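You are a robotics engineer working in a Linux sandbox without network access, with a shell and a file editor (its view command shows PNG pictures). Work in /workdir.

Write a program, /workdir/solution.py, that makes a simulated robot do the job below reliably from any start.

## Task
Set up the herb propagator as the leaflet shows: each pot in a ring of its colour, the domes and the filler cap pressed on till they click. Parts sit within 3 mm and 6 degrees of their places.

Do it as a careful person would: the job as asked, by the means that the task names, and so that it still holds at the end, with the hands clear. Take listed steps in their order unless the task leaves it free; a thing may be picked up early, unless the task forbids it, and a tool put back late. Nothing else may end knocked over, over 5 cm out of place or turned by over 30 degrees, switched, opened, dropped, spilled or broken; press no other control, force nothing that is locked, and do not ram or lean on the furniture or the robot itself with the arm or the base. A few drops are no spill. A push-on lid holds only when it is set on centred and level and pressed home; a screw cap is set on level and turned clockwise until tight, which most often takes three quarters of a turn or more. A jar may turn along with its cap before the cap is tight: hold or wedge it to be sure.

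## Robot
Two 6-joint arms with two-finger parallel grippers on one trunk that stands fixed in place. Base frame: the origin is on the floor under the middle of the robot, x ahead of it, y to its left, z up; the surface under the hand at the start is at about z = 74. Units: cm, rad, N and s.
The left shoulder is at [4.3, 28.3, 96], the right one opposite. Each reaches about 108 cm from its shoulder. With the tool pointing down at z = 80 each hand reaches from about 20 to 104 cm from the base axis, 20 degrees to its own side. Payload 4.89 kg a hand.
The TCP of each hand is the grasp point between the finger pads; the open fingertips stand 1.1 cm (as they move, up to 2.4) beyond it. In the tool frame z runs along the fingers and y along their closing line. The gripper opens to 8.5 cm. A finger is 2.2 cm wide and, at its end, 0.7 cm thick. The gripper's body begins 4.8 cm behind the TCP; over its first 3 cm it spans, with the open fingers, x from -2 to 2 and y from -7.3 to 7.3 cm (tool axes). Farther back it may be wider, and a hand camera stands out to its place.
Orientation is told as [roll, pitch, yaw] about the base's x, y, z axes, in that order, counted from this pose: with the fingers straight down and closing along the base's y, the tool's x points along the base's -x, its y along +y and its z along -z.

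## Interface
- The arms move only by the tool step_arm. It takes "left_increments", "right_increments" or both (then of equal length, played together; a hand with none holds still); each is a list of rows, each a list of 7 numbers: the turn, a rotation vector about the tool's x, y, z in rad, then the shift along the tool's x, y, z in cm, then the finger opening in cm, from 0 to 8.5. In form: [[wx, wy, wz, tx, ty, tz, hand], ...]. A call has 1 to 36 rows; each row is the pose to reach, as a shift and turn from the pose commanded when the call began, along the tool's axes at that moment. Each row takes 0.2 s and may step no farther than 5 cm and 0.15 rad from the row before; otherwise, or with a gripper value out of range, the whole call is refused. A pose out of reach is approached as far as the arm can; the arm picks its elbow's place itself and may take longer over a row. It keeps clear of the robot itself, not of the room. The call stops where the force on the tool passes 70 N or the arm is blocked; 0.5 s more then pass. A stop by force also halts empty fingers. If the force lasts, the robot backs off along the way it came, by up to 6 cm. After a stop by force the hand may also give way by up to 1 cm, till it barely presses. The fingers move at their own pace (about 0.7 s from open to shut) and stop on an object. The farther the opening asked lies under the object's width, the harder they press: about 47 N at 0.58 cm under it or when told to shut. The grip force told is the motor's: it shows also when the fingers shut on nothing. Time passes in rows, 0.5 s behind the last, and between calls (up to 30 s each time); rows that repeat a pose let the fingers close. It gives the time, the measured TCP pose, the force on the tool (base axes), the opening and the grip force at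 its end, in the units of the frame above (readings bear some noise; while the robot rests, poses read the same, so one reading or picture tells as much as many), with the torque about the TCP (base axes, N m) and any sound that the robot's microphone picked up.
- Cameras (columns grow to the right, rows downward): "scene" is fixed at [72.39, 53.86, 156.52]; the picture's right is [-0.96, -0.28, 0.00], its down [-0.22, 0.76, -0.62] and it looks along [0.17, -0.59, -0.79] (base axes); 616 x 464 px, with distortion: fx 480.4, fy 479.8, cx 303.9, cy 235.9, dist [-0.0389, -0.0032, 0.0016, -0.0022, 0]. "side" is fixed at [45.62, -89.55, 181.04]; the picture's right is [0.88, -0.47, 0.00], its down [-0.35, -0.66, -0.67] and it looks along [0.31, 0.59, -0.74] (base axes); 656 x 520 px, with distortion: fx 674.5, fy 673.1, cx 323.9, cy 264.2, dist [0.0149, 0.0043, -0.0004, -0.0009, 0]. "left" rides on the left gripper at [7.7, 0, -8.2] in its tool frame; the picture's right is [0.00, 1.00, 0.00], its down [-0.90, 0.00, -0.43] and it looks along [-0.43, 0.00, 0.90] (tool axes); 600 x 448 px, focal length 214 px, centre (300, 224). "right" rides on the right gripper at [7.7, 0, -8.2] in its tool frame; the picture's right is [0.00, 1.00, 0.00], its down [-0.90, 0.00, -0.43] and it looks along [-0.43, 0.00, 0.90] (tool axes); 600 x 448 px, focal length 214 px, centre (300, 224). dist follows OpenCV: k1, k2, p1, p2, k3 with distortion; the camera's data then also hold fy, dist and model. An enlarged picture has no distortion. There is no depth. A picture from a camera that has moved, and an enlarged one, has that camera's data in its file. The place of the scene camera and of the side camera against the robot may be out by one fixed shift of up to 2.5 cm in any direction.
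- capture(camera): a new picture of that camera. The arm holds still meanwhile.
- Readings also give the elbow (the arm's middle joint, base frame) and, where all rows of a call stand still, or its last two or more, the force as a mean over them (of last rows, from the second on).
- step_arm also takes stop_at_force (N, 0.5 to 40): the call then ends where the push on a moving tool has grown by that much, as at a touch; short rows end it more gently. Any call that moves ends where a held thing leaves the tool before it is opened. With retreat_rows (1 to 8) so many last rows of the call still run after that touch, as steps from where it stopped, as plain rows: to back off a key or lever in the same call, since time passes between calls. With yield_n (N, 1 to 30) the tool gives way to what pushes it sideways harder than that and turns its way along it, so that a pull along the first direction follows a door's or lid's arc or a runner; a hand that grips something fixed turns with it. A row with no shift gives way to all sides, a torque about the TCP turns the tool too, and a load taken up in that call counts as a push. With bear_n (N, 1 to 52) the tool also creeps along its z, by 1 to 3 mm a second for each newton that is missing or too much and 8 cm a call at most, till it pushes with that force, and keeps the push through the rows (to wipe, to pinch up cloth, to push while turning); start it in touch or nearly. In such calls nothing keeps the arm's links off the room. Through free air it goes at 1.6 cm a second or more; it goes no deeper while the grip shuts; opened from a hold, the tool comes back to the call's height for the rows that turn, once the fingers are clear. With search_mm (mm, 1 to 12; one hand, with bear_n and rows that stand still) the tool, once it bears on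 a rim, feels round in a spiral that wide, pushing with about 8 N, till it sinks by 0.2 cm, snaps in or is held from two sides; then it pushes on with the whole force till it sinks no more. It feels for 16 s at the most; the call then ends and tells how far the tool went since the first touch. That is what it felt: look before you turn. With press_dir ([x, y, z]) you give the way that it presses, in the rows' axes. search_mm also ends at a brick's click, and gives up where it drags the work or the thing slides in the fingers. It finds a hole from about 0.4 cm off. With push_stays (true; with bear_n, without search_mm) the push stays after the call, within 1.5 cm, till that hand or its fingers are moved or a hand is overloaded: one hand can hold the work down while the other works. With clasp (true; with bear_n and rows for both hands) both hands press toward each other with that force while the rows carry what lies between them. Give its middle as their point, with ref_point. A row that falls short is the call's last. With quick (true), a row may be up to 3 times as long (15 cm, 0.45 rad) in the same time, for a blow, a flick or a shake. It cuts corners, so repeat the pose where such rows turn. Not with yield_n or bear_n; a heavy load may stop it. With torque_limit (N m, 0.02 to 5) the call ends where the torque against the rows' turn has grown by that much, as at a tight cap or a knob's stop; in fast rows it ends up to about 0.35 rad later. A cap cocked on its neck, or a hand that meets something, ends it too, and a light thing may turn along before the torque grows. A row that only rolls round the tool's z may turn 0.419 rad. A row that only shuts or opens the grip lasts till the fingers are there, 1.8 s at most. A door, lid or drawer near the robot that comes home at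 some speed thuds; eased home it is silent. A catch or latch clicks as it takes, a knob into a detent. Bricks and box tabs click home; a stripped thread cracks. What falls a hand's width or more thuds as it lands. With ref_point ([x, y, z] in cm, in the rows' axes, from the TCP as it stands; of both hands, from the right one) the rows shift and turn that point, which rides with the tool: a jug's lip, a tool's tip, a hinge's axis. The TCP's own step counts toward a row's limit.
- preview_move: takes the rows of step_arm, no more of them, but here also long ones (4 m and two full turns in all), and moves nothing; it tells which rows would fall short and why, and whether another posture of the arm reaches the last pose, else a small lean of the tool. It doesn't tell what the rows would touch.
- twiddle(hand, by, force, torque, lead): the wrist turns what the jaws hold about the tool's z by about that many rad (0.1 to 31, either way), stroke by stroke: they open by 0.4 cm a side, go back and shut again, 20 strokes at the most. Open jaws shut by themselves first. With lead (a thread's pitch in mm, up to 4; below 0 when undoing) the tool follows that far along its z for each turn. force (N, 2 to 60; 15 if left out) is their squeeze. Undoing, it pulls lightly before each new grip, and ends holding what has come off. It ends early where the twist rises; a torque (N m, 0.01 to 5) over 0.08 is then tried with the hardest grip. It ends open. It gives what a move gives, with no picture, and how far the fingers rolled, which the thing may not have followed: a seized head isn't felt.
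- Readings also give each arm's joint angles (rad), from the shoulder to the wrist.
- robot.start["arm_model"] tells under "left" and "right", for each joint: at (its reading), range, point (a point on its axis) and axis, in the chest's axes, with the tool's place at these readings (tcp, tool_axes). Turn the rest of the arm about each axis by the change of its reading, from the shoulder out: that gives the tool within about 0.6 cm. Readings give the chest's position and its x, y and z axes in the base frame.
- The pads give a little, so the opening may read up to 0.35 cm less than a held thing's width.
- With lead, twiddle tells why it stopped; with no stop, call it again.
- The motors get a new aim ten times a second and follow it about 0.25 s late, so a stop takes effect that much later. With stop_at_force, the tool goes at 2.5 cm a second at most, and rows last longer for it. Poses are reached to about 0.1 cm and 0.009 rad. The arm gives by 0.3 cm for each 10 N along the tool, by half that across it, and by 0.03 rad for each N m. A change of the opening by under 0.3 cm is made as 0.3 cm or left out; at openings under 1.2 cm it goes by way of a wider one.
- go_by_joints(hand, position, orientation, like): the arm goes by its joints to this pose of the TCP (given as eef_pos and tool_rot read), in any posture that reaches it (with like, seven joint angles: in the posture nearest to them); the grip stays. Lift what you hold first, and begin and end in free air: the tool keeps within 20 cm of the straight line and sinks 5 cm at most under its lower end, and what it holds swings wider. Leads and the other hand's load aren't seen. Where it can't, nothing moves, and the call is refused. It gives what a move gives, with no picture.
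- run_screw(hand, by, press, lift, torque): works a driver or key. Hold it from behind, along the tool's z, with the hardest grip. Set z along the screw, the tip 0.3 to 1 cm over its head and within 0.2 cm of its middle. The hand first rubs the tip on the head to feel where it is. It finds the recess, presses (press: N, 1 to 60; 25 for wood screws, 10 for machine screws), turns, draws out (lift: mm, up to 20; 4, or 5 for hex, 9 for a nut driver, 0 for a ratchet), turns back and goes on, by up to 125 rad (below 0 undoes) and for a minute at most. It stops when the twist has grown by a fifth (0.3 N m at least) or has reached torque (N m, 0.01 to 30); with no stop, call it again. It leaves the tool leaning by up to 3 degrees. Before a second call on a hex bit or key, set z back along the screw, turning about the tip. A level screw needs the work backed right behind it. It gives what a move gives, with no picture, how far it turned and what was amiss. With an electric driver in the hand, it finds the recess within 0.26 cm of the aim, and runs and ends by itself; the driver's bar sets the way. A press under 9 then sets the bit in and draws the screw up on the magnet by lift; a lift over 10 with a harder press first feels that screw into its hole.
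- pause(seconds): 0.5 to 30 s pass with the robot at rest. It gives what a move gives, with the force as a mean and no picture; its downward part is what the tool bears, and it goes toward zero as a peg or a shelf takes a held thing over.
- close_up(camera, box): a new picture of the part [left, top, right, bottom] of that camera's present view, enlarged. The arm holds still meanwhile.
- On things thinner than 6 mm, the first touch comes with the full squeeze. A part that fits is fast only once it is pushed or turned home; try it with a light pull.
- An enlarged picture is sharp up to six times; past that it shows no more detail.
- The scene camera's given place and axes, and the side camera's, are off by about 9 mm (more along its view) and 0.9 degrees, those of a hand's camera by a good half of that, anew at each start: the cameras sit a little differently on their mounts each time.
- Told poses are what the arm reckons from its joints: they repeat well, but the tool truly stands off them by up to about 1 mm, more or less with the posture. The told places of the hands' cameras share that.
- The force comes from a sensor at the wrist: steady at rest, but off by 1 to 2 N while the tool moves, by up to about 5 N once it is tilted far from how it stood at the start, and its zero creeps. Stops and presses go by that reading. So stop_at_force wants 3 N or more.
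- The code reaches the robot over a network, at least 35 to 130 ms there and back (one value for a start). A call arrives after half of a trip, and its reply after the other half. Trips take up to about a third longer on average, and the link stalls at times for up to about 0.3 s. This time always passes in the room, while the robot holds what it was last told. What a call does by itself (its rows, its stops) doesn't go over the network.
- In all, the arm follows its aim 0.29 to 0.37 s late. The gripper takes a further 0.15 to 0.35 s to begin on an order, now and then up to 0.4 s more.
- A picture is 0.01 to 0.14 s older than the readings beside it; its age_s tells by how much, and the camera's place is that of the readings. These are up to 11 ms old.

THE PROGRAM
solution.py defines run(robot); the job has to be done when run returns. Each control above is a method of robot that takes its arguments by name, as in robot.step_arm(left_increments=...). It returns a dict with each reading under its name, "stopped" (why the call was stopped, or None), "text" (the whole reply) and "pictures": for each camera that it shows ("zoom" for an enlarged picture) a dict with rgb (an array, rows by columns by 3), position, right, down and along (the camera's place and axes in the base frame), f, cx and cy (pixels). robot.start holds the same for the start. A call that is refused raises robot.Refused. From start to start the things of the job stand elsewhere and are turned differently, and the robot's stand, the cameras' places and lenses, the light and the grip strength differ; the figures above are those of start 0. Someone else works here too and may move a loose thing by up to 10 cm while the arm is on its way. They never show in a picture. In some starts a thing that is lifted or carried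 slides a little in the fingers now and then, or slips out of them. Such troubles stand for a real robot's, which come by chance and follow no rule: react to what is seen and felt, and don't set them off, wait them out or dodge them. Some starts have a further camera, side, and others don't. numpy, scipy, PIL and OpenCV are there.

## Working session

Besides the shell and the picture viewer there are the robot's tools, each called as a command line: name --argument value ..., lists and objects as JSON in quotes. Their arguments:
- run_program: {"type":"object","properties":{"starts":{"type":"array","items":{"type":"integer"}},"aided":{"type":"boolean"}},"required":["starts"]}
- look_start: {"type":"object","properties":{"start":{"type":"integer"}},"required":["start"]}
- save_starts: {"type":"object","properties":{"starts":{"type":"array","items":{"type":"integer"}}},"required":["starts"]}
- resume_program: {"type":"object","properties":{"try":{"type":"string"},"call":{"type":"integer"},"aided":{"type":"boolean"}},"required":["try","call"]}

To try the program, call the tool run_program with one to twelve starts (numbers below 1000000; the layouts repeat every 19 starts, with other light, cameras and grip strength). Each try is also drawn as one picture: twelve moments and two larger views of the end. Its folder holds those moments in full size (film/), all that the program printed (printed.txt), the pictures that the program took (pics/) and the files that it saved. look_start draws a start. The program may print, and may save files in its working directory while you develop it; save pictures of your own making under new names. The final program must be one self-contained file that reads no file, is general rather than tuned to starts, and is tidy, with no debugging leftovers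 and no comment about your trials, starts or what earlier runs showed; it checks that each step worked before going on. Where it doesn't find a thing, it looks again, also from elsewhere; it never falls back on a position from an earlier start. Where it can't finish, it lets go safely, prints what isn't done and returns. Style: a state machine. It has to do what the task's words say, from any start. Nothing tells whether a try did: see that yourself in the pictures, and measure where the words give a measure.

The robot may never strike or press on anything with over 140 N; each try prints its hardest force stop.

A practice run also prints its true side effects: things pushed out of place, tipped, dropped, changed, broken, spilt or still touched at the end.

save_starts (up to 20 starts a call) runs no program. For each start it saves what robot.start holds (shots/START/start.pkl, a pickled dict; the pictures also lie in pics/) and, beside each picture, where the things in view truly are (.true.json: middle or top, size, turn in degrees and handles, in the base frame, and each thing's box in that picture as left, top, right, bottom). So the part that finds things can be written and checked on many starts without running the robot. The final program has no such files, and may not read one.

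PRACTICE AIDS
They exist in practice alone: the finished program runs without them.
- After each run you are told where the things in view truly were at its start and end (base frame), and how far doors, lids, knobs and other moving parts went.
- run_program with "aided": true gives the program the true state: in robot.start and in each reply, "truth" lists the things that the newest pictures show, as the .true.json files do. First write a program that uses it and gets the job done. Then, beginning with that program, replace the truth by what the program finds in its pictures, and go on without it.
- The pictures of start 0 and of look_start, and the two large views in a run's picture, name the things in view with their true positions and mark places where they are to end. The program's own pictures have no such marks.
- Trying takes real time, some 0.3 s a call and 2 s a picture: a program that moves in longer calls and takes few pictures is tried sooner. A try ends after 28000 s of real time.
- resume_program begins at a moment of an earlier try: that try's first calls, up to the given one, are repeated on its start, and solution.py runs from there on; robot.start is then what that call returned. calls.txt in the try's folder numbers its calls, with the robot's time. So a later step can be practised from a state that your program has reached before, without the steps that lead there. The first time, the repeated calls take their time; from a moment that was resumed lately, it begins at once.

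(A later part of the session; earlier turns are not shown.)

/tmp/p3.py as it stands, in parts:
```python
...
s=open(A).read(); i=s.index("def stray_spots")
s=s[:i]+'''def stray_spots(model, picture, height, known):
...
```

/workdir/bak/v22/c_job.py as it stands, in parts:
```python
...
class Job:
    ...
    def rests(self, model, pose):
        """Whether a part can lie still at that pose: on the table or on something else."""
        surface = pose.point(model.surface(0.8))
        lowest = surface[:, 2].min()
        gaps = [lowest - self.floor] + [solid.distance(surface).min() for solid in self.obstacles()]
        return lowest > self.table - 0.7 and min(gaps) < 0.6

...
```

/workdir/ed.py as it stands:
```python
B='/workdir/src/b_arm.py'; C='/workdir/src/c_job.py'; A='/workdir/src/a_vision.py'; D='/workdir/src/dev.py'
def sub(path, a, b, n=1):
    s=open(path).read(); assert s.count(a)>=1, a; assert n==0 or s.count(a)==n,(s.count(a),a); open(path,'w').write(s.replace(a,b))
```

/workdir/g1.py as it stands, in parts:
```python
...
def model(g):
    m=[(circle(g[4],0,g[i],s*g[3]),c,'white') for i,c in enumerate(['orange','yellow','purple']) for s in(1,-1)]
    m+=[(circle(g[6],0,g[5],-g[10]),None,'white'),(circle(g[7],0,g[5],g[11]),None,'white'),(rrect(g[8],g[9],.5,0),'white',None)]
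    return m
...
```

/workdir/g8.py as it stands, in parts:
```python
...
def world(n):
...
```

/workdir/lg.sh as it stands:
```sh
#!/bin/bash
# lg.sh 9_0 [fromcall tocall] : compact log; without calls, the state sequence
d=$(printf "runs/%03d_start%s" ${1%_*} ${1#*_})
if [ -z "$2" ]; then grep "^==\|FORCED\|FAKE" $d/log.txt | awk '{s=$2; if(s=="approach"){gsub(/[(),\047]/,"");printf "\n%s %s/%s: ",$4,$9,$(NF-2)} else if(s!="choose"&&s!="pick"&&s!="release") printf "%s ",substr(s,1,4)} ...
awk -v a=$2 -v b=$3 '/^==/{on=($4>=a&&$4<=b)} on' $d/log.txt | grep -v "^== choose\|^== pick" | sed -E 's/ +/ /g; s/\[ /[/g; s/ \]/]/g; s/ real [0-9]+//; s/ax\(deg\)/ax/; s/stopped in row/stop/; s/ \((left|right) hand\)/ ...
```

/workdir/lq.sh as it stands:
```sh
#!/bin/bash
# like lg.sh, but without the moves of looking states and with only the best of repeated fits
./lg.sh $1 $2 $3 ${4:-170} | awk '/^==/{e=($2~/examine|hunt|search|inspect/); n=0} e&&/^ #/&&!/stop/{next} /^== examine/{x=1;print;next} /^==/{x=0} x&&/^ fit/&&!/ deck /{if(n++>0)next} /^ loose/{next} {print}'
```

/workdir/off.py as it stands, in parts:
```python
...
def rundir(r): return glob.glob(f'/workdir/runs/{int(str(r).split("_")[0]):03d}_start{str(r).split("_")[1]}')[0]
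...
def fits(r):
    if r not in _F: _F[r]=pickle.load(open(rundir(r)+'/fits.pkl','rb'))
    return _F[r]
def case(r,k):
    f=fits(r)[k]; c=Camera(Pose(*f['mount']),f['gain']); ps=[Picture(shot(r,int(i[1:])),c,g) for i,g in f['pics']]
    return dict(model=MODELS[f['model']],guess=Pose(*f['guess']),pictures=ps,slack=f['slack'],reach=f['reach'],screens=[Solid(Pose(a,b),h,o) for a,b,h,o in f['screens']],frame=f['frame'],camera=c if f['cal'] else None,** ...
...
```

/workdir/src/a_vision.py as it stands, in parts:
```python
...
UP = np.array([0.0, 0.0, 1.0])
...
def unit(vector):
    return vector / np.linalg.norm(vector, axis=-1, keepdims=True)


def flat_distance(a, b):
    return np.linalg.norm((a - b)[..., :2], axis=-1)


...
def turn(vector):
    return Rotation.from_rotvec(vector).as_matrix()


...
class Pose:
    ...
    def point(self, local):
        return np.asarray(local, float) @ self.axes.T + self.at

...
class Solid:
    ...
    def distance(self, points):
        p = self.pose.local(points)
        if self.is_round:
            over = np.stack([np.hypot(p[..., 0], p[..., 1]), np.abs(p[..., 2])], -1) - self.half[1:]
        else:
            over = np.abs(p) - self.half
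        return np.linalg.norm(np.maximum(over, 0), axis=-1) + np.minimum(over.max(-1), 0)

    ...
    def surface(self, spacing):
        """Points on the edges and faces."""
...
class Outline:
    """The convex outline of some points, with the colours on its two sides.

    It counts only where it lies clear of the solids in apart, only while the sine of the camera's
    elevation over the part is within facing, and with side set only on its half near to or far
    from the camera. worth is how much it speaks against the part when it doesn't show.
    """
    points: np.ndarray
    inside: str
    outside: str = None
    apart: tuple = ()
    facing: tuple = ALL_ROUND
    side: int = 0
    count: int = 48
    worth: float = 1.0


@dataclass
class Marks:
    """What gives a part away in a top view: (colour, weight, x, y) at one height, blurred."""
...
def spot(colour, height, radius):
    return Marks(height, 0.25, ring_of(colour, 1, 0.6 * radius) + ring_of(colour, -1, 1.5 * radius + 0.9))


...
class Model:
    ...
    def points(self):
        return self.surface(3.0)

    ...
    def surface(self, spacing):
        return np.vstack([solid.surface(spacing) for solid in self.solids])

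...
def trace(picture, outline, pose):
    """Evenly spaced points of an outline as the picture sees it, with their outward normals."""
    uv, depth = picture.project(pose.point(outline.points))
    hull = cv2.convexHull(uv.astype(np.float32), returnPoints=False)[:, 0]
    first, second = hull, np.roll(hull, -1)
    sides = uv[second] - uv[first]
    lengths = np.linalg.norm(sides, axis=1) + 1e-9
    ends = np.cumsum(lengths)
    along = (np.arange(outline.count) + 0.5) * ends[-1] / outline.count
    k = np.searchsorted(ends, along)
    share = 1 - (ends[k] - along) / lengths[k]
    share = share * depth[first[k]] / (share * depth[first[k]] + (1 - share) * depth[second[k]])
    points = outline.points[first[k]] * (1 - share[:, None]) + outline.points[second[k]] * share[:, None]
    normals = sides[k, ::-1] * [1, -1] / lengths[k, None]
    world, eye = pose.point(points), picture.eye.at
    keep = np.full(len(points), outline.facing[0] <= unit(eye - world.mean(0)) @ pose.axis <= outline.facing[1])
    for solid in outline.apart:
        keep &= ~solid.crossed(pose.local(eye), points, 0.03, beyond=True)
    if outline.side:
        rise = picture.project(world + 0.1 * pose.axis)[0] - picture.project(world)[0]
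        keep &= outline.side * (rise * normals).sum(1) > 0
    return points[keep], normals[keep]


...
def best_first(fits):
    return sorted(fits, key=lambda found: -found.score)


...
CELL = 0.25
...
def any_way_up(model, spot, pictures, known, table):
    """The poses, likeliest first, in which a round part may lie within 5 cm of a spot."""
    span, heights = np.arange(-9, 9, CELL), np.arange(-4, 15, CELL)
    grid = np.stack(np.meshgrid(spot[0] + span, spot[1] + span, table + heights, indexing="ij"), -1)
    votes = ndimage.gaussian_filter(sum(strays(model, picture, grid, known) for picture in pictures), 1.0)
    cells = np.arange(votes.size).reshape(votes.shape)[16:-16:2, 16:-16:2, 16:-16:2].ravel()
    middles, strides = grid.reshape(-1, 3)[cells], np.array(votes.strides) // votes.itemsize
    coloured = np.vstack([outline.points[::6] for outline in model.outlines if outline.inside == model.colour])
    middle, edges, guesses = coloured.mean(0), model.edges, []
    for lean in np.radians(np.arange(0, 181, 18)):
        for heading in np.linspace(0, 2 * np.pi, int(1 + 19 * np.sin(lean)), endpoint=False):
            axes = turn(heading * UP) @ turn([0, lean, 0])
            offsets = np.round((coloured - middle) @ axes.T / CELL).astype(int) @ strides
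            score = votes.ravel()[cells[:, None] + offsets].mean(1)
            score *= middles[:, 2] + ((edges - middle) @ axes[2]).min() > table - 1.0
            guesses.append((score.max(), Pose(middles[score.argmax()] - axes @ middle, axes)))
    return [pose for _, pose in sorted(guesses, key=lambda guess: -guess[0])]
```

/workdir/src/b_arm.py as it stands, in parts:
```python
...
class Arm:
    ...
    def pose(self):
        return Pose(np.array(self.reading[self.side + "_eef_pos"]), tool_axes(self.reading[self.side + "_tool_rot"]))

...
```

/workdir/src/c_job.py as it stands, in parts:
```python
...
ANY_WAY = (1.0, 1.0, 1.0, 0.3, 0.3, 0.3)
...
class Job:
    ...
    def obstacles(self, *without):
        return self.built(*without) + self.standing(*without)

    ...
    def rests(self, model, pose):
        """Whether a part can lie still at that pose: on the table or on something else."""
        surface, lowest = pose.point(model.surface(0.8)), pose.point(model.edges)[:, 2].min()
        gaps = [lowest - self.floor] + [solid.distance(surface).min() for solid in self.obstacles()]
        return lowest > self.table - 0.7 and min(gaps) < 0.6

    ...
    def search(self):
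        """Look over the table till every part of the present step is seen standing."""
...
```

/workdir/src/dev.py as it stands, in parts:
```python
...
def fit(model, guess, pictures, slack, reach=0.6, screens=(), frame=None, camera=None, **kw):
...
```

```bash
cd /workdir && cat > h7.py <<'E'
# h7.py RUN.. [model substring]: replay the examine searches with the present code
exec(open('/workdir/off.py').read())
import ast
key=next((a for a in sys.argv[1:] if '_' not in a),'')
for r in [a for a in sys.argv[1:] if '_' in a]:
    L=open(rundir(r)+'/log.txt').read().split('\n== '); F=fits(r); seen=[]
    for b in L:
        if not b.startswith('examine'): continue
        m=re.search(r'clues (\[.*\])',b); name,spot=ast.literal_eval(m.group(1))[0]; spot=np.array(spot)
        ks=[int(k) for k,n in re.findall(r'fit(\d+) ([a-z ]+) p\d+',b) if n==name]
        if not ks or name=='deck' or key not in name: continue
        if any(n==name and flat_distance(s,spot)<1.0 for n,s in seen): continue
        seen.append((name,spot))
        c=case(r,ks[0]); model=c['model']; pics=c['pictures']; scr=c['screens']
        known=[s for s in scr if not (abs(s.half[0]-14.2)<.01 or (s.is_round and abs(s.half[0]-1.0)<.01))]
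        t=time.time()
        g=any_way_up(model,spot,pics,known,74.0)[:60]
        rough=best_first(fit(model,x,pics,ANY_WAY,1.5,scr) for x in g)
        b=best_first(fit(model,f.pose,pics,ANY_WAY,1.0,scr) for f in rough[:8])[0]
        old=max(F[k]['score'] for k in ks); T=F[ks[0]]['truth'] or []
        T=[x for x in T if name.split()[0] in x['name']]; mid=model.middle(b.pose)
        x=min(T,key=lambda x:flat_distance(np.array(x['centre']),spot)) if T else None
        print(r,ks[0],name,spot[:2],'old %.2f new %.2f'%(old,b.score),mid.round(1),'lean %.0f'%np.degrees(b.pose.lean),'| truth',x and (x['centre'],x['tilt']),'%.0fs'%(time.time()-t),flush=True)
E
cat > /tmp/p.py <<'E'
from ed import *
sub(A,'''    coloured = np.vstack([outline.points[::6] for outline in model.outlines if outline.inside == model.colour])
    middle, edges, guesses = coloured.mean(0), model.edges, []
    for lean in np.radians(np.arange(0, 181, 18)):
        for heading in np.linspace(0, 2 * np.pi, int(1 + 19 * np.sin(lean)), endpoint=False):
            axes = turn(heading * UP) @ turn([0, lean, 0])
            offsets = np.round((coloured - middle) @ axes.T / CELL).astype(int) @ strides
''','''    edges, guesses = model.edges, []
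    for lean in np.radians(np.arange(0, 181, 18)):
        coloured = np.vstack([outline.points[::3] for outline in model.outlines
                              if model.colour in outline.inside and outline.faces(np.cos(lean))])
        middle = (coloured.min(0) + coloured.max(0)) / 2
        for heading in np.linspace(0, 2 * np.pi, int(1 + 19 * np.sin(lean)), endpoint=False):
            axes = turn(heading * UP) @ turn([0, lean, 0])
            offsets = np.unique(np.round((coloured - middle) @ axes.T / CELL).astype(int) @ strides)
''')
sub(A,'''    count: int = 48
    worth: float = 1.0
''','''    count: int = 48
    worth: float = 1.0

    def faces(self, elevation_sine):
        return self.facing[0] <= elevation_sine <= self.facing[1]
''')
sub(A,"outline.facing[0] <= unit(eye - world.mean(0)) @ pose.axis <= outline.facing[1])","outline.faces(unit(eye - world.mean(0)) @ pose.axis))")
E
PYTHONPATH=. python /tmp/p.py && (timeout 550 python h7.py 27_40 27_43 27_45 dome > /tmp/o1 2>&1 & timeout 550 python h7.py 27_42 19_2 19_3 19_5 19_8 dome > /tmp/o2 2>&1; wait; cat /tmp/o1 /tmp/o2)
```

```text
27_40 143 dome [ 89. -13.] old 0.31 new 0.96 [ 87.2 -11.8  76.8] lean 119 | truth ([83.7, -15.4, 76.8], 0) 5s
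27_40 263 dome [ 87.8 -13.8] old 0.95 new 0.95 [ 87.2 -11.8  76.7] lean 119 | truth ([86.4, 1.9, 82.0], 0) 5s
27_40 274 dome [85.8 -9.8] old 0.38 new 0.96 [ 87.2 -11.8  76.7] lean 119 | truth ([86.4, 1.9, 82.0], 0) 5s
27_40 285 dome [107.2 -54. ] old 0.19 new 0.29 [105.1 -51.8  77.2] lean 89 | truth ([86.4, 1.9, 82.0], 0) 5s
27_40 293 dome [101.5 -54. ] old 0.18 new 0.28 [101.3 -56.3  75.9] lean 96 | truth ([86.4, 1.9, 82.0], 0) 5s
27_43 86 dome [ 83.9 -25.1] old 0.93 new 0.96 [ 80.7 -26.   76.8] lean 0 | truth ([80.7, -25.9, 76.8], 0) 6s
27_43 161 dome [ 88.  -23.2] old 0.95 new 0.95 [ 86.6 -22.2  76.7] lean 120 | truth ([80.6, -26.1, 76.8], 0) 5s
27_43 169 dome [ 86. -23.] old 0.96 new 0.96 [ 86.6 -22.2  76.7] lean 119 | truth ([80.6, -26.1, 76.8], 0) 5s
27_43 194 dome [ 86.2 -24. ] old 0.97 new 0.97 [ 86.6 -22.2  76.8] lean 119 | truth ([80.6, -26.1, 76.8], 0) 5s
27_43 242 dome [81.5  7.4] old 0.89 new 0.91 [85.3  3.3 80.1] lean 145 | truth ([85.3, 3.4, 80.1], 145) 4s
27_43 281 dome [ 88.  -21.6] old 0.95 new 0.95 [ 86.6 -22.2  76.7] lean 119 | truth ([88.7, -7.7, 82.0], 0) 5s
27_43 292 dome [ 88.2 -26.2] old 0.97 new 0.97 [ 86.5 -22.2  76.8] lean 119 | truth ([88.7, -7.7, 82.0], 0) 5s
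27_43 300 dome [ 86.2 -26.2] old 0.97 new 0.97 [ 86.5 -22.2  76.7] lean 120 | truth ([88.7, -7.7, 82.0], 0) 5s
27_43 317 dome [85.3  3.3] old 0.90 new 0.90 [85.4  3.1 80.1] lean 134 | truth ([85.3, 3.2, 80.1], 135) 5s
27_45 161 dome [ 76.2 -33.5] old 0.96 new 0.96 [ 76.3 -33.4  76.7] lean 1 | truth ([76.2, -33.4, 76.8], 0) 5s
27_42 87 dome [ 83.8 -43.4] old 0.93 new 0.93 [ 80.1 -41.8  76.7] lean 0 | truth ([80.1, -41.8, 76.8], 0) 6s
27_42 95 dome [ 76.2 -43.5] old 0.95 new 0.95 [ 75.4 -43.5  76.8] lean 1 | truth ([75.4, -43.5, 76.8], 0) 7s
27_42 210 dome [ 80.1 -41.8] old 0.94 new 0.96 [ 79.5 -41.   76.8] lean 0 | truth ([79.6, -41.1, 76.8], 0) 5s
27_42 258 dome [ 75.9 -34.8] old 0.92 new 0.95 [ 75.2 -32.7  76.8] lean 1 | truth ([75.3, -32.7, 76.8], 0) 5s
27_42 274 dome [ 75.1 -41. ] old 0.95 new 0.96 [ 80.6 -42.7  76.7] lean 1 | truth ([75.3, -43.5, 76.8], 0) 5s
27_42 296 dome [ 83.6 -34.9] old 0.95 new 0.96 [ 89.4 -35.7  76.8] lean 0 | truth ([81.3, -33.0, 76.8], 0) 4s
27_42 304 dome [ 83.7 -52.3] old 0.96 new 0.96 [ 80.1 -52.4  76.8] lean 0 | truth ([87.9, -53.1, 76.8], 0) 4s
27_42 312 dome [ 75.9 -52.3] old 0.96 new 0.96 [ 80.1 -52.4  76.7] lean 0 | truth ([80.3, -43.7, 76.8], 0) 4s
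27_42 320 dome [ 75.7 -33. ] old 0.87 new 0.87 [ 81.2 -32.8  76.8] lean 1 | truth ([81.3, -33.0, 76.8], 0) 4s
27_42 328 dome [ 75.3 -44.5] old 0.94 new 0.94 [ 80.3 -43.6  76.8] lean 0 | truth ([80.3, -43.7, 76.8], 0) 5s
27_42 336 dome [ 80.6 -42.7] old 0.96 new 0.96 [ 85.7 -43.4  76.7] lean 0 | truth ([80.3, -43.7, 76.8], 0) 5s
27_42 370 dome [ 87.9 -53. ] old 0.95 new 0.95 [ 90.3 -52.9  76.7] lean 0 | truth ([90.3, -53.0, 76.8], 0) 4s
27_42 378 dome [ 80.1 -52.4] old 0.96 new 0.96 [ 82.6 -51.7  76.7] lean 0 | truth ([83.4, -43.3, 76.8], 0) 4s
27_42 386 dome [ 81.2 -32.9] old 0.94 new 0.94 [ 85.  -32.3  76.8] lean 1 | truth ([85.1, -32.4, 76.8], 0) 5s
27_42 402 dome [ 85.7 -43.4] old 0.95 new 0.95 [ 88.8 -43.1  76.8] lean 0 | truth ([83.4, -43.3, 76.8], 0) 5s
27_42 423 dome [ 90.3 -52.9] old 0.95 new 0.95 [ 92.8 -52.7  76.8] lean 0 | truth ([92.8, -52.8, 76.8], 0) 4s
27_42 431 dome [ 82.6 -51.7] old 0.96 new 0.96 [ 85.2 -51.   76.7] lean 0 | truth ([86.6, -42.7, 76.8], 0) 4s
27_42 439 dome [ 85.  -32.3] old 0.93 new 0.93 [ 89.  -31.9  76.7] lean 0 | truth ([89.1, -32.0, 76.8], 0) 4s
27_42 455 dome [ 88.8 -43.1] old 0.95 new 0.95 [ 92.  -42.9  76.7] lean 0 | truth ([86.6, -42.7, 76.8], 0) 4s
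27_42 476 dome [ 92.8 -52.7] old 0.96 new 0.96 [ 95.3 -52.6  76.8] lean 0 | truth ([95.4, -52.6, 76.8], 0) 4s
27_42 484 dome [ 85.2 -51. ] old 0.95 new 0.96 [ 87.9 -50.2  76.7] lean 0 | truth ([90.0, -42.1, 76.8], 0) 4s
27_42 492 dome [ 89.  -31.9] old 0.93 new 0.93 [ 93.2 -31.5  76.8] lean 1 | truth ([93.2, -31.6, 76.8], 0) 4s
27_42 500 dome [ 86.6 -42.6] old 0.91 new 0.94 [ 89.9 -42.1  76.8] lean 0 | truth ([90.0, -42.1, 76.8], 0) 4s
27_42 508 dome [ 92.  -42.9] old 0.94 new 0.95 [ 95.3 -42.7  76.8] lean 0 | truth ([90.0, -42.1, 76.8], 0) 5s
27_42 529 dome [ 95.3 -52.6] old 0.93 new 0.94 [ 91.6 -51.6  76.8] lean 0 | truth ([91.7, -51.6, 76.8], 0) 4s
27_42 537 dome [ 87.9 -50.2] old 0.96 new 0.96 [ 84.  -50.1  76.8] lean 0 | truth ([91.7, -51.6, 76.8], 0) 4s
27_42 545 dome [ 93.2 -31.5] old 0.95 new 0.96 [ 95.1 -34.5  76.8] lean 0 | truth ([95.1, -34.6, 76.8], 0) 5s
27_42 553 dome [ 90.6 -41.4] old 0.94 new 0.96 [ 90.6 -41.7  76.8] lean 0 | truth ([90.6, -41.8, 76.8], 0) 5s
27_42 561 dome [ 95.3 -42.7] old 0.22 new 0.14 [ 95.  -37.7  82.6] lean 72 | truth ([90.6, -41.8, 76.8], 0) 5s
27_42 585 dome [ 91.6 -51.6] old 0.95 new 0.95 [ 88.  -51.1  76.7] lean 0 | truth ([88.0, -51.1, 76.8], 0) 4s
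27_42 593 dome [ 84.  -50.1] old 0.96 new 0.96 [ 80.2 -50.5  76.8] lean 1 | truth ([88.0, -51.1, 76.8], 0) 4s
27_42 601 dome [ 95.1 -34.5] old 0.96 new 0.96 [ 89.4 -33.8  76.8] lean 0 | truth ([89.4, -33.8, 76.8], 0) 4s
27_42 617 dome [ 87.3 -30.9] old 0.96 new 0.96 [ 81.3 -31.   76.8] lean 1 | truth ([89.4, -33.8, 76.8], 0) 4s
27_42 640 dome [ 85.2 -41.7] old 0.95 new 0.95 [ 81.1 -41.1  76.8] lean 0 | truth ([81.1, -41.1, 76.8], 0) 4s
27_42 656 dome [ 80.2 -50.5] old 0.93 new 0.96 [ 76.4 -50.7  76.7] lean 1 | truth ([84.3, -50.4, 76.8], 0) 4s
27_42 664 dome [ 89.4 -33.8] old 0.96 new 0.96 [ 83.8 -33.1  76.8] lean 1 | truth ([83.8, -33.1, 76.8], 0) 4s
27_42 672 dome [ 81.3 -31. ] old 0.96 new 0.96 [ 75.4 -31.2  76.8] lean 0 | truth ([83.8, -33.1, 76.8], 0) 4s
27_42 702 dome [ 81.1 -41.1] old 0.96 new 0.96 [ 75.9 -41.4  76.8] lean 0 | truth ([76.0, -41.4, 76.8], 0) 4s
27_42 718 dome [ 76.2 -51.2] old 0.96 new 0.96 [ 71.8 -51.2  76.8] lean 0 | truth ([79.6, -50.5, 76.8], 0) 4s
27_42 726 dome [ 83.8 -33.1] old 0.96 new 0.96 [ 78.3 -33.3  76.8] lean 0 | truth ([78.3, -33.3, 76.8], 0) 4s
27_42 734 dome [ 75.4 -31.2] old 0.96 new 0.96 [ 69.8 -31.8  76.7] lean 1 | truth ([78.3, -33.3, 76.8], 0) 4s
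27_42 742 dome [ 75.7 -42.1] old 0.96 new 0.96 [ 70.7 -42.7  76.8] lean 1 | truth ([76.0, -41.4, 76.8], 0) 5s
27_42 780 dome [ 71.8 -51.2] old 0.95 new 0.95 [ 67.4 -53.   76.8] lean 0 | truth ([75.1, -51.9, 76.8], 0) 5s
27_42 788 dome [ 78.3 -33.3] old 0.13 new 0.31 [ 72.8 -39.1  74.2] lean 60 | truth ([72.9, -34.7, 76.8], 0) 4s
27_42 796 dome [ 69.8 -31.8] old 0.96 new 0.96 [ 64.4 -33.7  76.8] lean 0 | truth ([72.9, -34.7, 76.8], 0) 4s
27_42 819 dome [ 70.6 -42.7] old 0.93 new 0.94 [ 74.  -41.8  76.7] lean 0 | truth ([68.7, -43.1, 76.8], 0) 4s
27_42 827 dome [ 73.3 -34.8] old 0.96 new 0.96 [ 76.5 -33.7  76.8] lean 0 | truth ([76.5, -33.8, 76.8], 0) 4s
27_42 843 dome [ 67.4 -53. ] old 0.95 new 0.95 [ 69.7 -51.6  76.7] lean 0 | truth ([68.7, -43.1, 76.8], 0) 4s
27_42 851 dome [ 64.4 -33.7] old 0.94 new 0.93 [ 69.  -32.5  77.1] lean 30 | truth ([68.1, -32.2, 76.8], 0) 5s
27_42 859 dome [ 65.8 -44.5] old 0.94 new 0.93 [ 68.7 -43.   76.7] lean 1 | truth ([68.7, -43.1, 76.8], 0) 5s
27_42 881 dome [ 74.  -41.8] old 0.94 new 0.93 [ 71.8 -41.3  76.8] lean 0 | truth ([71.8, -41.3, 76.8], 0) 4s
27_42 889 dome [ 76.5 -33.7] old 0.96 new 0.96 [ 80.5 -32.9  76.7] lean 0 | truth ([80.6, -33.0, 76.8], 0) 4s
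27_42 897 dome [ 77.5 -51. ] old 0.96 new 0.96 [ 79.6 -50.2  76.7] lean 0 | truth ([79.7, -50.3, 76.8], 0) 5s
27_42 905 dome [ 69.7 -51.6] old 0.95 new 0.95 [ 71.8 -49.9  76.7] lean 0 | truth ([79.7, -50.3, 76.8], 0) 5s
27_42 913 dome [ 68.7 -31.4] old 0.93 new 0.93 [ 72.4 -30.3  76.7] lean 1 | truth ([72.4, -30.4, 76.8], 0) 5s
27_42 921 dome [ 69.2 -42.3] old 0.27 new 0.30 [ 74.1 -40.5  78.4] lean 81 | truth ([71.8, -41.3, 76.8], 0) 5s
27_42 942 dome [ 71.8 -41.3] old 0.93 new 0.93 [ 73.1 -41.2  76.8] lean 1 | truth ([73.1, -41.3, 76.8], 0) 4s
27_42 966 dome [ 71.8 -49.9] old 0.95 new 0.95 [ 68.4 -50.3  76.8] lean 0 | truth ([76.3, -50.2, 76.8], 0) 5s
27_42 974 dome [ 73.1 -29.6] old 0.96 new 0.96 [ 67.9 -30.7  76.8] lean 0 | truth ([76.2, -32.9, 76.8], 0) 5s
27_42 995 dome [ 73.1 -41.2] old 0.94 new 0.94 [ 75.9 -42.5  76.8] lean 0 | truth ([70.7, -42.5, 76.8], 0) 4s
27_42 1011 dome [ 76.3 -50.2] old 0.96 new 0.96 [ 78.2 -51.7  76.8] lean 0 | truth ([78.2, -51.7, 76.8], 0) 4s
27_42 1019 dome [ 68.4 -50.3] old 0.95 new 0.95 [ 70.4 -51.   76.7] lean 0 | truth ([70.7, -42.5, 76.8], 0) 5s
27_42 1027 dome [ 67.9 -30.7] old 0.94 new 0.94 [ 72.7 -32.1  77.1] lean 33 | truth ([71.7, -31.6, 76.8], 0) 5s
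27_42 1056 dome [ 79.8 -34.4] old 0.96 new 0.96 [ 83.6 -37.1  76.8] lean 0 | truth ([75.7, -33.9, 76.8], 0) 4s
27_42 1080 dome [ 72.2 -32.1] old 0.94 new 0.94 [ 76.6 -34.6  77.1] lean 33 | truth ([75.7, -33.9, 76.8], 0) 5s
27_42 1101 dome [ 79.5 -45. ] old 0.92 new 0.96 [ 78.5 -44.9  76.8] lean 0 | truth ([78.5, -44.9, 76.8], 0) 4s
27_42 1109 dome [ 83.6 -37.1] old 0.92 new 0.96 [ 82.4 -36.9  76.7] lean 0 | truth ([82.5, -37.0, 76.8], 0) 4s
27_42 1150 dome [ 81.3 -54.2] old 0.95 new 0.96 [ 80.3 -54.2  76.8] lean 0 | truth ([80.4, -54.2, 76.8], 0) 4s
27_42 1158 dome [ 73.6 -53.3] old 0.94 new 0.93 [ 72.5 -53.5  76.8] lean 1 | truth ([72.9, -47.5, 76.8], 0) 5s
27_42 1166 dome [ 73.2 -46.1] old 0.95 new 0.95 [ 72.6 -53.5  76.8] lean 0 | truth ([72.9, -47.5, 76.8], 0) 5s
27_42 1188 dome [ 82.7 -37.6] old 0.92 new 0.96 [ 81.7 -37.1  76.7] lean 0 | truth ([81.7, -37.1, 76.8], 0) 4s
27_42 1196 dome [ 74.5 -34.5] old 0.86 new 0.93 [ 73.4 -34.8  76.7] lean 0 | truth ([73.4, -34.9, 76.8], 0) 4s
27_42 1204 dome [ 72.8 -47.5] old 0.91 new 0.93 [ 72.9 -49.6  76.7] lean 0 | truth ([72.9, -49.7, 76.8], 0) 4s
27_42 1212 dome [ 72.6 -53.5] old 0.90 new 0.94 [ 72.2 -54.5  76.8] lean 1 | truth ([72.9, -49.7, 76.8], 0) 5s
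27_42 1242 dome [ 73.1 -50.5] old 0.94 new 0.95 [ 74.2 -56.   76.7] lean 0 | truth ([75.6, -51.4, 76.8], 0) 4s
27_42 1284 dome [ 88.5 -21.8] old 0.82 new 0.81 [ 90.5 -24.4  77.1] lean 90 | truth ([88.8, -24.5, 79.7], 178) 4s
27_42 1306 dome [ 79.9 -54.5] old 0.96 new 0.96 [ 79.9 -54.5  76.8] lean 0 | truth ([80.0, -54.5, 76.8], 0) 4s
27_42 1664 dome [79.9 -2.3] old 0.79 new 0.76 [82.3  4.2 75.9] lean 89 | truth ([85.3, 5.8, 76.8], 152) 4s
27_42 1675 dome [85.2  4.6] old 0.79 new 0.84 [85.4  5.9 76.8] lean 151 | truth ([85.3, 5.8, 76.8], 152) 4s
27_42 1697 dome [ 90.5 -24.4] old 0.86 new 0.86 [ 90.1 -24.2  75.6] lean 87 | truth ([88.8, -23.9, 79.7], 179) 3s
19_2 253 dome [ 63.8 -29. ] old 0.97 new 0.97 [ 64.5 -28.8  76.1] lean 145 | truth ([76.1, -23.5, 76.8], 0) 4s
19_3 174 dome [ 77.8 -27. ] old 0.92 new 0.93 [ 77.8 -26.4  76.7] lean 1 | truth ([77.8, -26.4, 76.8], 0) 4s
19_3 179 dome [ 86.8 -29.5] old 0.92 new 0.93 [ 86.  -28.6  76.8] lean 1 | truth ([86.0, -28.7, 76.8], 0) 4s
19_3 198 dome [ 85.5 -32.5] old 0.96 new 0.96 [ 85.  -31.7  76.7] lean 145 | truth ([85.0, -31.8, 76.7], 145) 4s
19_5 135 dome [ 85.5 -12.2] old 0.92 new 0.92 [ 85.5 -12.   80. ] lean 145 | truth ([83.7, -24.9, 76.8], 0) 4s
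19_5 167 dome [ 83.8 -42.1] old 0.96 new 0.96 [ 83.8 -42.1  76.7] lean 0 | truth ([83.8, -42.1, 76.8], 0) 4s
19_5 201 dome [81.3  6.7] old 0.47 new 0.30 [82.3  1.9 83.3] lean 102 | truth ([89.2, 6.1, 82.0], 0) 4s
19_5 210 dome [102.5 -29.2] old 0.96 new 0.96 [100.7 -28.   76.7] lean 145 | truth ([94.5, -22.8, 76.7], 145) 4s
19_5 216 dome [72.2  0.5] old 0.91 new 0.91 [71.7  1.1 76.3] lean 146 | truth ([71.7, 1.2, 76.3], 145) 4s
19_5 230 dome [75.1  0.7] old 0.00 new 0.51 [77.2 -1.5 84.2] lean 84 | truth ([89.9, -1.4, 82.0], 0) 5s
19_5 238 dome [ 95.5 -22.2] old 0.97 new 0.97 [ 94.5 -22.8  76.7] lean 145 | truth ([94.5, -22.8, 76.7], 145) 4s
19_5 283 dome [80.5  1.2] old 0.50 new 0.27 [79.3  1.  80.3] lean 83 | truth ([82.7, -2.1, 82.0], 0) 4s
19_5 292 dome [77.4  1.2] old 0.83 new 0.36 [79.   2.  79.7] lean 163 | truth ([82.7, -2.1, 82.0], 0) 4s
19_5 298 dome [79.3  1.2] old 0.45 new 0.62 [79.1  2.5 76.4] lean 41 | truth ([82.7, -2.1, 82.0], 0) 4s
19_5 304 dome [81.4 -1.4] old 0.73 new 0.50 [78.3  0.5 76.6] lean 46 | truth ([82.7, -2.1, 82.0], 0) 4s
19_8 183 dome [ 84.5 -27.2] old 0.93 new 0.93 [ 83.6 -27.1  76.8] lean 0 | truth ([82.8, -26.7, 76.8], 0) 5s
19_8 188 dome [ 74.2 -27. ] old 0.92 new 0.93 [ 74.4 -27.1  76.8] lean 1 | truth ([75.2, -26.5, 76.8], 0) 5s
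19_8 193 dome [ 75.  -20.5] old 0.93 new 0.90 [ 75.  -19.6  76.4] lean 179 | truth ([75.2, -26.5, 76.8], 0) 5s
19_8 506 dome [68.  26.8] old 0.95 new 0.96 [67.9 23.8 76.3] lean 146 | truth ([75.2, -26.5, 76.8], 0) 5s
```

```bash
cd /workdir && ./lq.sh 27_40 605 812 130 | grep -v "^ #" | head -40; echo ......; ./lq.sh 27_43 289 345 140 | grep -v "^ #" | tail -12;  ./lq.sh 27_43 536 857 140 | grep -v "^ #.*rows" | grep -v "fit.* \(deck\|yellow\|purple\|orange\)" | head -60
```

```text
== check_others call 605 t 1015 ('dome', 'on the pot in the front yellow ring', 2)
 fit254 deck p260 s0.96 [82.94 6.92 77.82] d [-0.01 0. 0.02] ax [0 0.] yaw -92.45 ERR [0.04 0.02 0.07] tilt 0 yaw -92.0 
 fit255 filler cap p260 s0.86 [78.83 -4.73 77.02] d [-0.01 0.04 -0.07] ax [0. 0.] [43 0 0 0]/[44 0 0 0] ERR [0.03 0.07 0.02] tilt 
 fit256 purple pot p260 s0.65 [79.21 2.26 75.03] d [0.04 0.06 0.11] ax [0 0.] [0 9 0 21 17]/[0 23 0 21 27] ERR [0.01 0.16 0.23] ti
 fit257 dome p260 s0.89 [87.03 17.05 79.74] d [0.01 -0.03 -0.01] ax [0 0] [48 4 0]/[48 4 0] ERR [0.03 0.05 0.14] tilt 0 
 fit258 dome p260 s0.89 [79.83 17.39 79.65] d [0.04 0.01 -0.09] ax [0. 0.] [48 20 0]/[48 20 0] ERR [0.03 -0.01 0.05] tilt 0 
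 fit259 dome p260 s0.89 [86.66 9.63 79.83] d [-0.07 0.02 0.08] ax [0 0.] [48 0 0]/[48 0 0] ERR [0.06 0.03 0.23] tilt 0 
 fit260 dome p260 s0.25 [79.55 10.01 79.73] d [0.04 0.13 0.] ax [-0.1 0.] [0 13 0]/[0 13 0] ERR [0.04 0.21 0.13] tilt 0 
 fit261 dome p260 s0.89 [86.39 1.84 79.51] d [0.04 -0.07 -0.25] ax [0. 0.1] [48 21 0]/[48 24 0] ERR [-0.01 -0.06 -0.09] tilt 0 
== search call 606 t 1015 None
 fit262 dome p264 s0.55 [86.87 -13.08 74.3] d [-0.13 0.17 0.] ax [0. 0] [32 2 0]/[48 30 0] ERR [0.47 -14.98 -5.3] tilt 0 
== hunt call 647 t 1101 None
== examine call 653 t 1103 None
 clues [('dome', [87.8, -13.8, 76.5])]
 fit263 dome p282 s0.95 [88.33 -13.62 77.89] d [0 -0.02 -0.06] ax [-26.4 42.5] [0 0 212]/[0 0 216] ERR [0.82 -13.74 -5.27] tilt 0 
== hunt call 659 t 1112 None
 fit271 deck p303 s0.94 [82.9 6.88 77.78] d [-0.04 -0.04 -0.02] ax [0 0.] yaw -92.11 ERR [0 -0.02 0.03] tilt 0 yaw -92.0 
 fit272 deck p308 s0.95 [82.96 6.89 77.84] d [0.06 0.01 0.04] ax [0 0.] yaw -92.44 ERR [0.06 -0.01 0.09] tilt 0 yaw -92.0 
== examine call 700 t 1149 None
 clues [('dome', [85.8, -9.8, 76.5])]
 fit273 deck p316 s0.94 [82.87 6.84 77.76] d [-0.09 -0.05 -0.04] ax [0 0.1] yaw -92.13 ERR [-0.03 -0.05 0.01] tilt 0 yaw -92.0 
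 fit274 dome p315 s0.38 [89.96 -16.85 79.3] d [-0.01 0.01 0.15] ax [-39.5 41.4] [58 0 0]/[144 7 0] ERR [1.9 -17.01 -2.59] tilt 0 
== hunt call 708 t 1163 None
 fit282 deck p337 s0.95 [82.88 6.88 77.76] d [0.01 0.04 -0.04] ax [0 0.1] yaw -92.09 ERR [-0.02 -0.02 0.01] tilt 0 yaw -92.0 
 fit283 deck p342 s0.95 [82.97 6.88 77.83] d [0.08 0 0.04] ax [0. 0.] yaw -92.45 ERR [0.07 -0.02 0.08] tilt 0 yaw -92.0 
 fit284 deck p362 s0.90 [82.95 6.93 77.81] d [-0.02 0.05 0.02] ax [0 0.] yaw -92.49 ERR [0.05 0.03 0.06] tilt 0 yaw -92.0 
== examine call 784 t 1238 None
 clues [('dome', [107.2, -54.0, 76.5]), ('dome', [101.5, -54.0, 76.5]), ('dome', [108.5, -54.0, 76.5])]
 fit285 dome p374 s0.18 [106.93 -58.6 77.44] d [-0.07 -0.02 0.15] ax [-3.3 57.] [41 0 0]/[144 65 72] ERR [20.39 -58.11 -4.35] tilt
== examine call 790 t 1247 None
 clues [('dome', [101.5, -54.0, 76.5]), ('dome', [108.5, -54.0, 76.5])]
 fit293 dome p377 s0.18 [102.37 -58.71 78.08] d [0.63 0.02 0.25] ax [-3.9 57.] [41 0 0]/[144 70 72] ERR [15.8 -58.23 -3.73] tilt 0
== examine call 796 t 1260 None
 clues [('dome', [108.5, -54.0, 76.5])]
== approach call 796 t 1260 ('gauge tube', 'in LEVEL', 0)
 grip left cost 0.64 pick [0 0.3 -2.62] put [0. 0.3 -3.01] [83.03 30.55 74.33] lean 0 
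 fit301 dome p378 s0.48 [83.49 31.3 74.3] d [-0.51 0.05 0.] ax [0 0.] [26 0 0]/[48 0 0] ERR [3.69 13.9 -5.3] tilt 0 
 fit302 gauge tube p378 s0.75 [83. 30.62 74.3] d [-0.25 -0.13 0.] ax [0 0.] [29 24 0]/[34 24 7] ERR [0 0.02 -0.1] tilt 0 
 fit303 gauge tube p379 s0.85 [82.95 30.61 74.21] d [-0.05 -0.01 -0.09] ax [0. 0.1] [33 24 3]/[34 24 7] ERR [-0.05 0.01 -0.19] til
== grasp call 800 t 1272 ('gauge tube', 'in LEVEL', 0)
......
== press call 305 t 575 ('dome', 'on the pot in the back orange ring', 2)
== check_others call 310 t 584 ('dome', 'on the pot in the back orange ring', 3)
 fit185 deck p130 s0.95 [85.21 -3.1 77.78] d [-0.03 -0.04 0.03] ax [0 0.] yaw -89.29 ERR [0.11 -0.2 0.03] tilt 0 yaw -90.0 
 fit186 filler cap p130 s0.00 [81.79 -14.95 76.99] d [0. 0. 0.] ax [0 0.1] [0 0 0 0]/[0 0 0 0] ERR [0.29 -0.25 -0.01] tilt 0 
 fit187 orange pot p130 s0.38 [81.38 7.33 74.84] d [-0.12 0.03 0.01] ax [-0.1 0.] [0 1 0 4 0]/[0 4 0 4 0] ERR [-0.03 -0.17 0.04] tilt 0 
 fit188 yellow pot p130 s0.72 [88.72 -0.27 74.89] d [-0.01 0.01 0.03] ax [0.1 0.2] [0 5 0 16 9]/[0 14 0 16 9] ERR [0.12 -0.16 0.09] tilt 0 
 fit189 yellow pot p130 s0.00 [81.61 -0.29 74.83] d [0. 0. 0.] ax [0.1 -0.1] [0 0 0 0 0]/[0 0 0 0 0] ERR [0.11 -0.19 0.03] tilt 0 
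 fit190 purple pot p130 s0.52 [88.83 -7.81 74.86] d [0 0.03 0.01] ax [0.1 -0.2] [0 4 2 11 1]/[0 7 2 11 8] ERR [0.13 -0.12 0.06] tilt 0 
 fit191 purple pot p130 s0.00 [81.68 -7.93 74.87] d [0. 0. 0.] ax [0.2 0.1] [0 0 0 0 0]/[0 0 0 0 0] ERR [0.19 -0.23 0.07] tilt 0 
 fit192 dome p130 s0.00 [88.61 7.4 79.69] d [0. 0. 0.] ax [0 0.] [0 0 0]/[0 0 0] ERR [0.01 -0.1 0.09] tilt 0 
== search call 311 t 584 None
 fit193 dome p139 s0.58 [83.8 17.17 74.25] d [-0.2 0.42 0.] ax [0 0.] [15 0 0]/[20 0 0] ERR [-4.8 9.67 -5.35] tilt 0 
 FAKE MOVE dome [2.44 -2.81 0.]
== approach call 536 t 977 ('dome', 'on the pot in the front yellow ring', 0)
 grip right cost 1.82 pick [0 0.4 -2.01] put [0 0.4 -2.52] [88.01 -21.58 74.25] lean 0 
 fit280 dome p228 s0.00 [88.01 -21.58 74.25] d [0. 0. 0.] ax [0. 0] [0 0 0]/[48 0 0] ERR [-0.69 -13.88 -5.35] tilt 0 
== give_up_grip call 539 t 981 ('dome', 'on the pot in the front yellow ring', 0)
== examine call 539 t 981 ('dome', 'on the pot in the front yellow ring', 0)
 clues [('dome', [88.0, -21.6, 76.6])]
 fit281 dome p231 s0.95 [86.83 -24.26 77.89] d [-0.02 0 -0.01] ax [-5.9 49.6] [0 0 212]/[0 0 216] ERR [-2.11 -14.48 -5.29] tilt 0 
== search call 546 t 990 None
 fit289 dome p236 s0.50 [85.38 -18.85 74.25] d [-0.12 -0.1 0] ax [0 0] [27 0 0]/[48 0 0] ERR [-3.32 -11.15 -5.35] tilt 0 
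 fit290 dome p240 s0.58 [83.81 17.21 74.25] d [-0.19 0.46 0.] ax [0 0.] [14 0 0]/[18 0 0] ERR [2.41 9.71 -5.35] tilt 0 
== hunt call 587 t 1076 None
== examine call 621 t 1105 None
 clues [('dome', [88.2, -26.2, 76.4]), ('dome', [86.2, -26.2, 76.4])]
 fit292 dome p273 s0.97 [86.79 -24.28 77.96] d [0.08 0.02 0.03] ax [-6.1 49.6] [0 0 216]/[0 0 216] ERR [-2.16 -14.5 -5.22] tilt 0 
== examine call 628 t 1118 None
 clues [('dome', [86.2, -26.2, 76.4])]
 fit300 dome p276 s0.97 [86.81 -24.26 77.9] d [0.08 0.02 0.01] ax [-6.2 49.5] [0 0 216]/[0 0 216] ERR [-2.15 -14.48 -5.28] tilt 0 
== hunt call 634 t 1132 ('dome', 'on the pot in the front yellow ring', 0)
== hunt call 731 t 1223 ('dome', 'on the pot in the front yellow ring', 0)
== nudge call 828 t 1307 ('dome', 'on the pot in the front yellow ring', 0)
== examine call 828 t 1307 ('dome', 'on the pot in the front yellow ring', 0)
 clues [('dome', [85.3, 3.3, 80.1])]
 fit317 dome p419 s0.90 [83.75 3.69 81.75] d [-0.01 -0.02 0] ax [38.7 -13.] [0 0 180]/[0 0 195] ERR [0.08 -0.06 -0.03] tilt 135 
== nudge call 835 t 1321 ('dome', 'on the pot in the front yellow ring', 0)
== examine call 835 t 1321 ('dome', 'on the pot in the front yellow ring', 0)
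 clues [('dome', [85.4, 3.1, 80.1])]
 fit326 dome p423 s0.24 [88.7 -0.1 82.71] d [-0.18 -0.14 0.36] ax [-47.4 32.1] [51 3 3]/[144 33 75] ERR [-1.99 1.35 0.79] tilt 0 
== approach call 842 t 1338 ('gauge tube', 'in LEVEL', 0)
 grip right cost 0.85 pick [0. 0.4 -2.36] put [0. 0.4 -2.69] [82.92 19.31 74.25] lean 0 
 fit334 gauge tube p426 s0.90 [83.06 19.16 74.29] d [0.15 -0.15 0.04] ax [0. 0.] [32 23 0]/[32 23 0] ERR [0.07 -0.14 -0.11] tilt 0 
== grasp call 845 t 1346 ('gauge tube', 'in LEVEL', 0)
 fit335 gauge tube p427 s0.86 [83.04 19.14 74.31] d [-0.03 -0.02 0.02] ax [0. 0.] [30 25 0]/[33 25 0] ERR [0.04 -0.16 -0.09] tilt 0 
== carry call 848 t 1351 ('gauge tube', 'in LEVEL', 1)
== align call 850 t 1356 ('gauge tube', 'in LEVEL', 1)
 fit337 gauge tube p429 s0.83 [89.02 -14.67 79.73] d [0. 0.04 0.01] ax [0.1 -0.6] [15 14 0]/[15 14 0] ERR [0.03 -0.11 -0.17] tilt 1 
== insert call 852 t 1356 ('gauge tube', 'in LEVEL', 1)
== check call 855 t 1363 ('gauge tube', 'in LEVEL', 1)
 fit339 gauge tube p431 s0.81 [88.89 -14.76 74.56] d [0.04 0.04 0.] ax [-0.1 0.1] [15 20 0]/[15 22 0] ERR [0.08 -0.16 -0.04] tilt 0 
== approach call 857 t 1363 ('float', 'in the gauge tube', 0)
 grip right cost 0.84 pick [0 0.3 -2.27] put [0. 0.3 -2.69] [75.96 19.34 74.25] lean 0 
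 fit340 float p432 s0.83 [76.06 19.18 74.25] d [0.06 -0.07 0.] ax [0 0] [48 34]/[48 45] ERR [0.06 -0.12 -0.1] tilt 0 
 fit341 float p433 s0.79 [76.1 19.22 74.28] d [0.04 0.03 0.03] ax [0 0.] [48 30]/[48 45] ERR [0.1 -0.08 -0.07] tilt 0 
```

```bash
cd /workdir && cat > /tmp/p.py <<'E'
from ed import *
sub(C,'''        surface, lowest = pose.point(model.surface(0.8)), pose.point(model.edges)[:, 2].min()
        gaps = [lowest - self.floor] + [solid.distance(surface).min() for solid in self.obstacles()]
        return lowest > self.table - 0.7 and min(gaps) < 0.6''','''        surface = pose.point(model.surface(0.8))
        gaps = [surface[:, 2].min() - self.floor] + [solid.distance(surface).min() for solid in self.obstacles()]
        return pose.point(model.edges)[:, 2].min() > self.table - 0.7 and min(gaps) < 0.6''')
E
PYTHONPATH=. python /tmp/p.py; ./lq.sh 27_43 451 470 150 | head -40
```

```text
== approach call 451 t 813 ('dome', 'on the pot in the front orange ring', 0)
 grip right cost 1.00 pick [0.01 0.02 2.17] put [0. 0.3 2.63] [79.9 -25.04 74.56] lean 16 
 #452 828s r 36rows [79.87 -25.53 84.83] [-0.07 0. 1.74] F [0.0, 0.5, -0.6] gap 6.11 0.1 
 #453 830s r 5rows [80.08 -25.15 84.18] [0.01 0.03 2.17] F [-0.1, 0.9, -0.6] gap 6.11 0.0 
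 fit226 dome p193 s0.89 [83.78 -33.6 74.25] d [0.03 -0.1 0.] ax [0. 0] [48 0 0]/[48 0 0] ERR [0.08 -0.1 -0.15] tilt 0 
 fit227 dome p194 s0.89 [79.91 -25.25 74.66] d [0.01 -0.21 0.1] ax [9. -12.4] [48 0 0]/[48 0 0] ERR [-0.31 0.33 0.18] tilt 0 
== grasp call 455 t 830 ('dome', 'on the pot in the front orange ring', 0)
 #456 834s r 18rows [79.99 -25.45 77.67] [0.01 0.03 2.17] F [-0.5, 1.1, -0.7] gap 6.11 0.0 
 fit228 dome p195 s0.72 [79.87 -25.23 74.57] d [-0.04 0.02 -0.09] ax [8.8 -12.2] [40 0 0]/[48 8 0] ERR [-0.36 0.36 0.09] tilt 0 
 #458 836s r 1rows [79.99 -25.45 77.69] [0.01 0.03 2.17] F [-0.1, 0.8, -0.7] gap 4.68 10.1 
== carry call 458 t 836 ('dome', 'on the pot in the front orange ring', 1)
 #459 838s r 7rows [79.95 -25.45 90.3] [0.01 0.03 2.17] F [-0.4, 0.8, -1.1] gap 4.68 8.9 
 #460 841s r 11rows [80.85 7.67 85.17] [0.01 0.29 2.63] F [0.3, 1.5, -0.5] gap 4.81 12.7 
== align call 460 t 841 ('dome', 'on the pot in the front orange ring', 1)
 fit229 deck p196 s0.86 [85.19 -2.99 77.78] d [0.04 0.07 0.03] ax [0.1 0.] yaw -89.26 ERR [0.09 -0.09 0.03] tilt 0 yaw -90.0 
 fit230 dome p197 s0.87 [81.31 7.36 81.9] d [-0.03 -0.01 -0.18] ax [-0.7 0.3] [48 0 0]/[48 9 0] ERR [-0.52 0.17 -0.3] tilt 15 
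== insert call 462 t 841 ('dome', 'on the pot in the front orange ring', 1)
 #463 843s r 7rows [81.03 7.69 83.73] [0.01 0.28 2.63] F [-0.6, 1.1, 3.4] gap 4.83 19.2 
 #464 845s r 1rows [81.02 7.68 83.53] [0.01 0.28 2.63] F [0.1, 1.2, -0.2] gap 6.15 0.1 
 #465 846s r 4rows [80.99 7.64 89.65] [0.01 0.28 2.63] F [0.3, 1.4, -0.6] gap 6.15 0.0 
== check call 465 t 846 ('dome', 'on the pot in the front orange ring', 1)
 fit231 deck p198 s0.86 [85.19 -2.97 77.8] d [0 0.02 0.05] ax [0. 0.] yaw -89.28 ERR [0.09 -0.07 0.05] tilt 0 yaw -90.0 
 fit232 dome p199 s0.00 [81.47 7.43 79.61] d [0. 0. 0.] ax [0. 0.] [0 0 0]/[48 0 0] ERR [-3.83 4.03 1.91] tilt 145 
== inspect call 467 t 846 ('dome', 'on the pot in the front orange ring', 1)
 fit233 deck p200 s0.89 [85.14 -3.02 77.78] d [-0.04 -0.05 0.03] ax [0 0] yaw -89.33 ERR [0.04 -0.12 0.03] tilt 0 yaw -90.0 
 fit234 filler cap p201 s0.90 [81.68 -14.9 76.89] d [-0.04 -0.03 -0.08] ax [0. 0] [66 0 0 0]/[67 0 0 0] ERR [0.18 -0.2 -0.11] tilt 0 
 fit235 orange pot p201 s0.67 [81.36 7.39 74.8] d [-0.07 0 -0.04] ax [-0.1 -0.1] [0 15 3 44 31]/[0 29 11 44 52] ERR [-0.04 -0.12 0] tilt 0 
 fit236 yellow pot p201 s0.70 [81.52 -0.22 74.82] d [-0.02 -0.01 -0.01] ax [0.1 -0.1] [0 11 0 39 38]/[0 33 0 43 53] ERR [0.03 -0.12 0.02] tilt 0 
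 fit237 purple pot p201 s0.67 [88.73 -7.76 74.91] d [-0.03 0 0.06] ax [0.1 -0.2] [0 17 0 44 33]/[0 51 0 44 52] ERR [0.04 -0.07 0.11] tilt 0 
 fit238 purple pot p201 s0.55 [81.57 -7.85 74.85] d [-0.04 0 0] ax [0.2 0.] [0 26 0 41 20]/[0 66 0 41 55] ERR [0.08 -0.15 0.05] tilt 0 
 fit239 dome p201 s0.91 [88.67 7.5 79.49] d [0.12 0.03 -0.22] ax [0 0] [96 17 0]/[96 45 0] ERR [-0.03 -0.11 -0.11] tilt 0 
 fit240 dome p201 s0.90 [88.76 -0.22 79.53] d [0.04 -0.03 -0.14] ax [0 0] [96 0 0]/[96 28 0] ERR [0.06 -0.12 -0.07] tilt 0 
```

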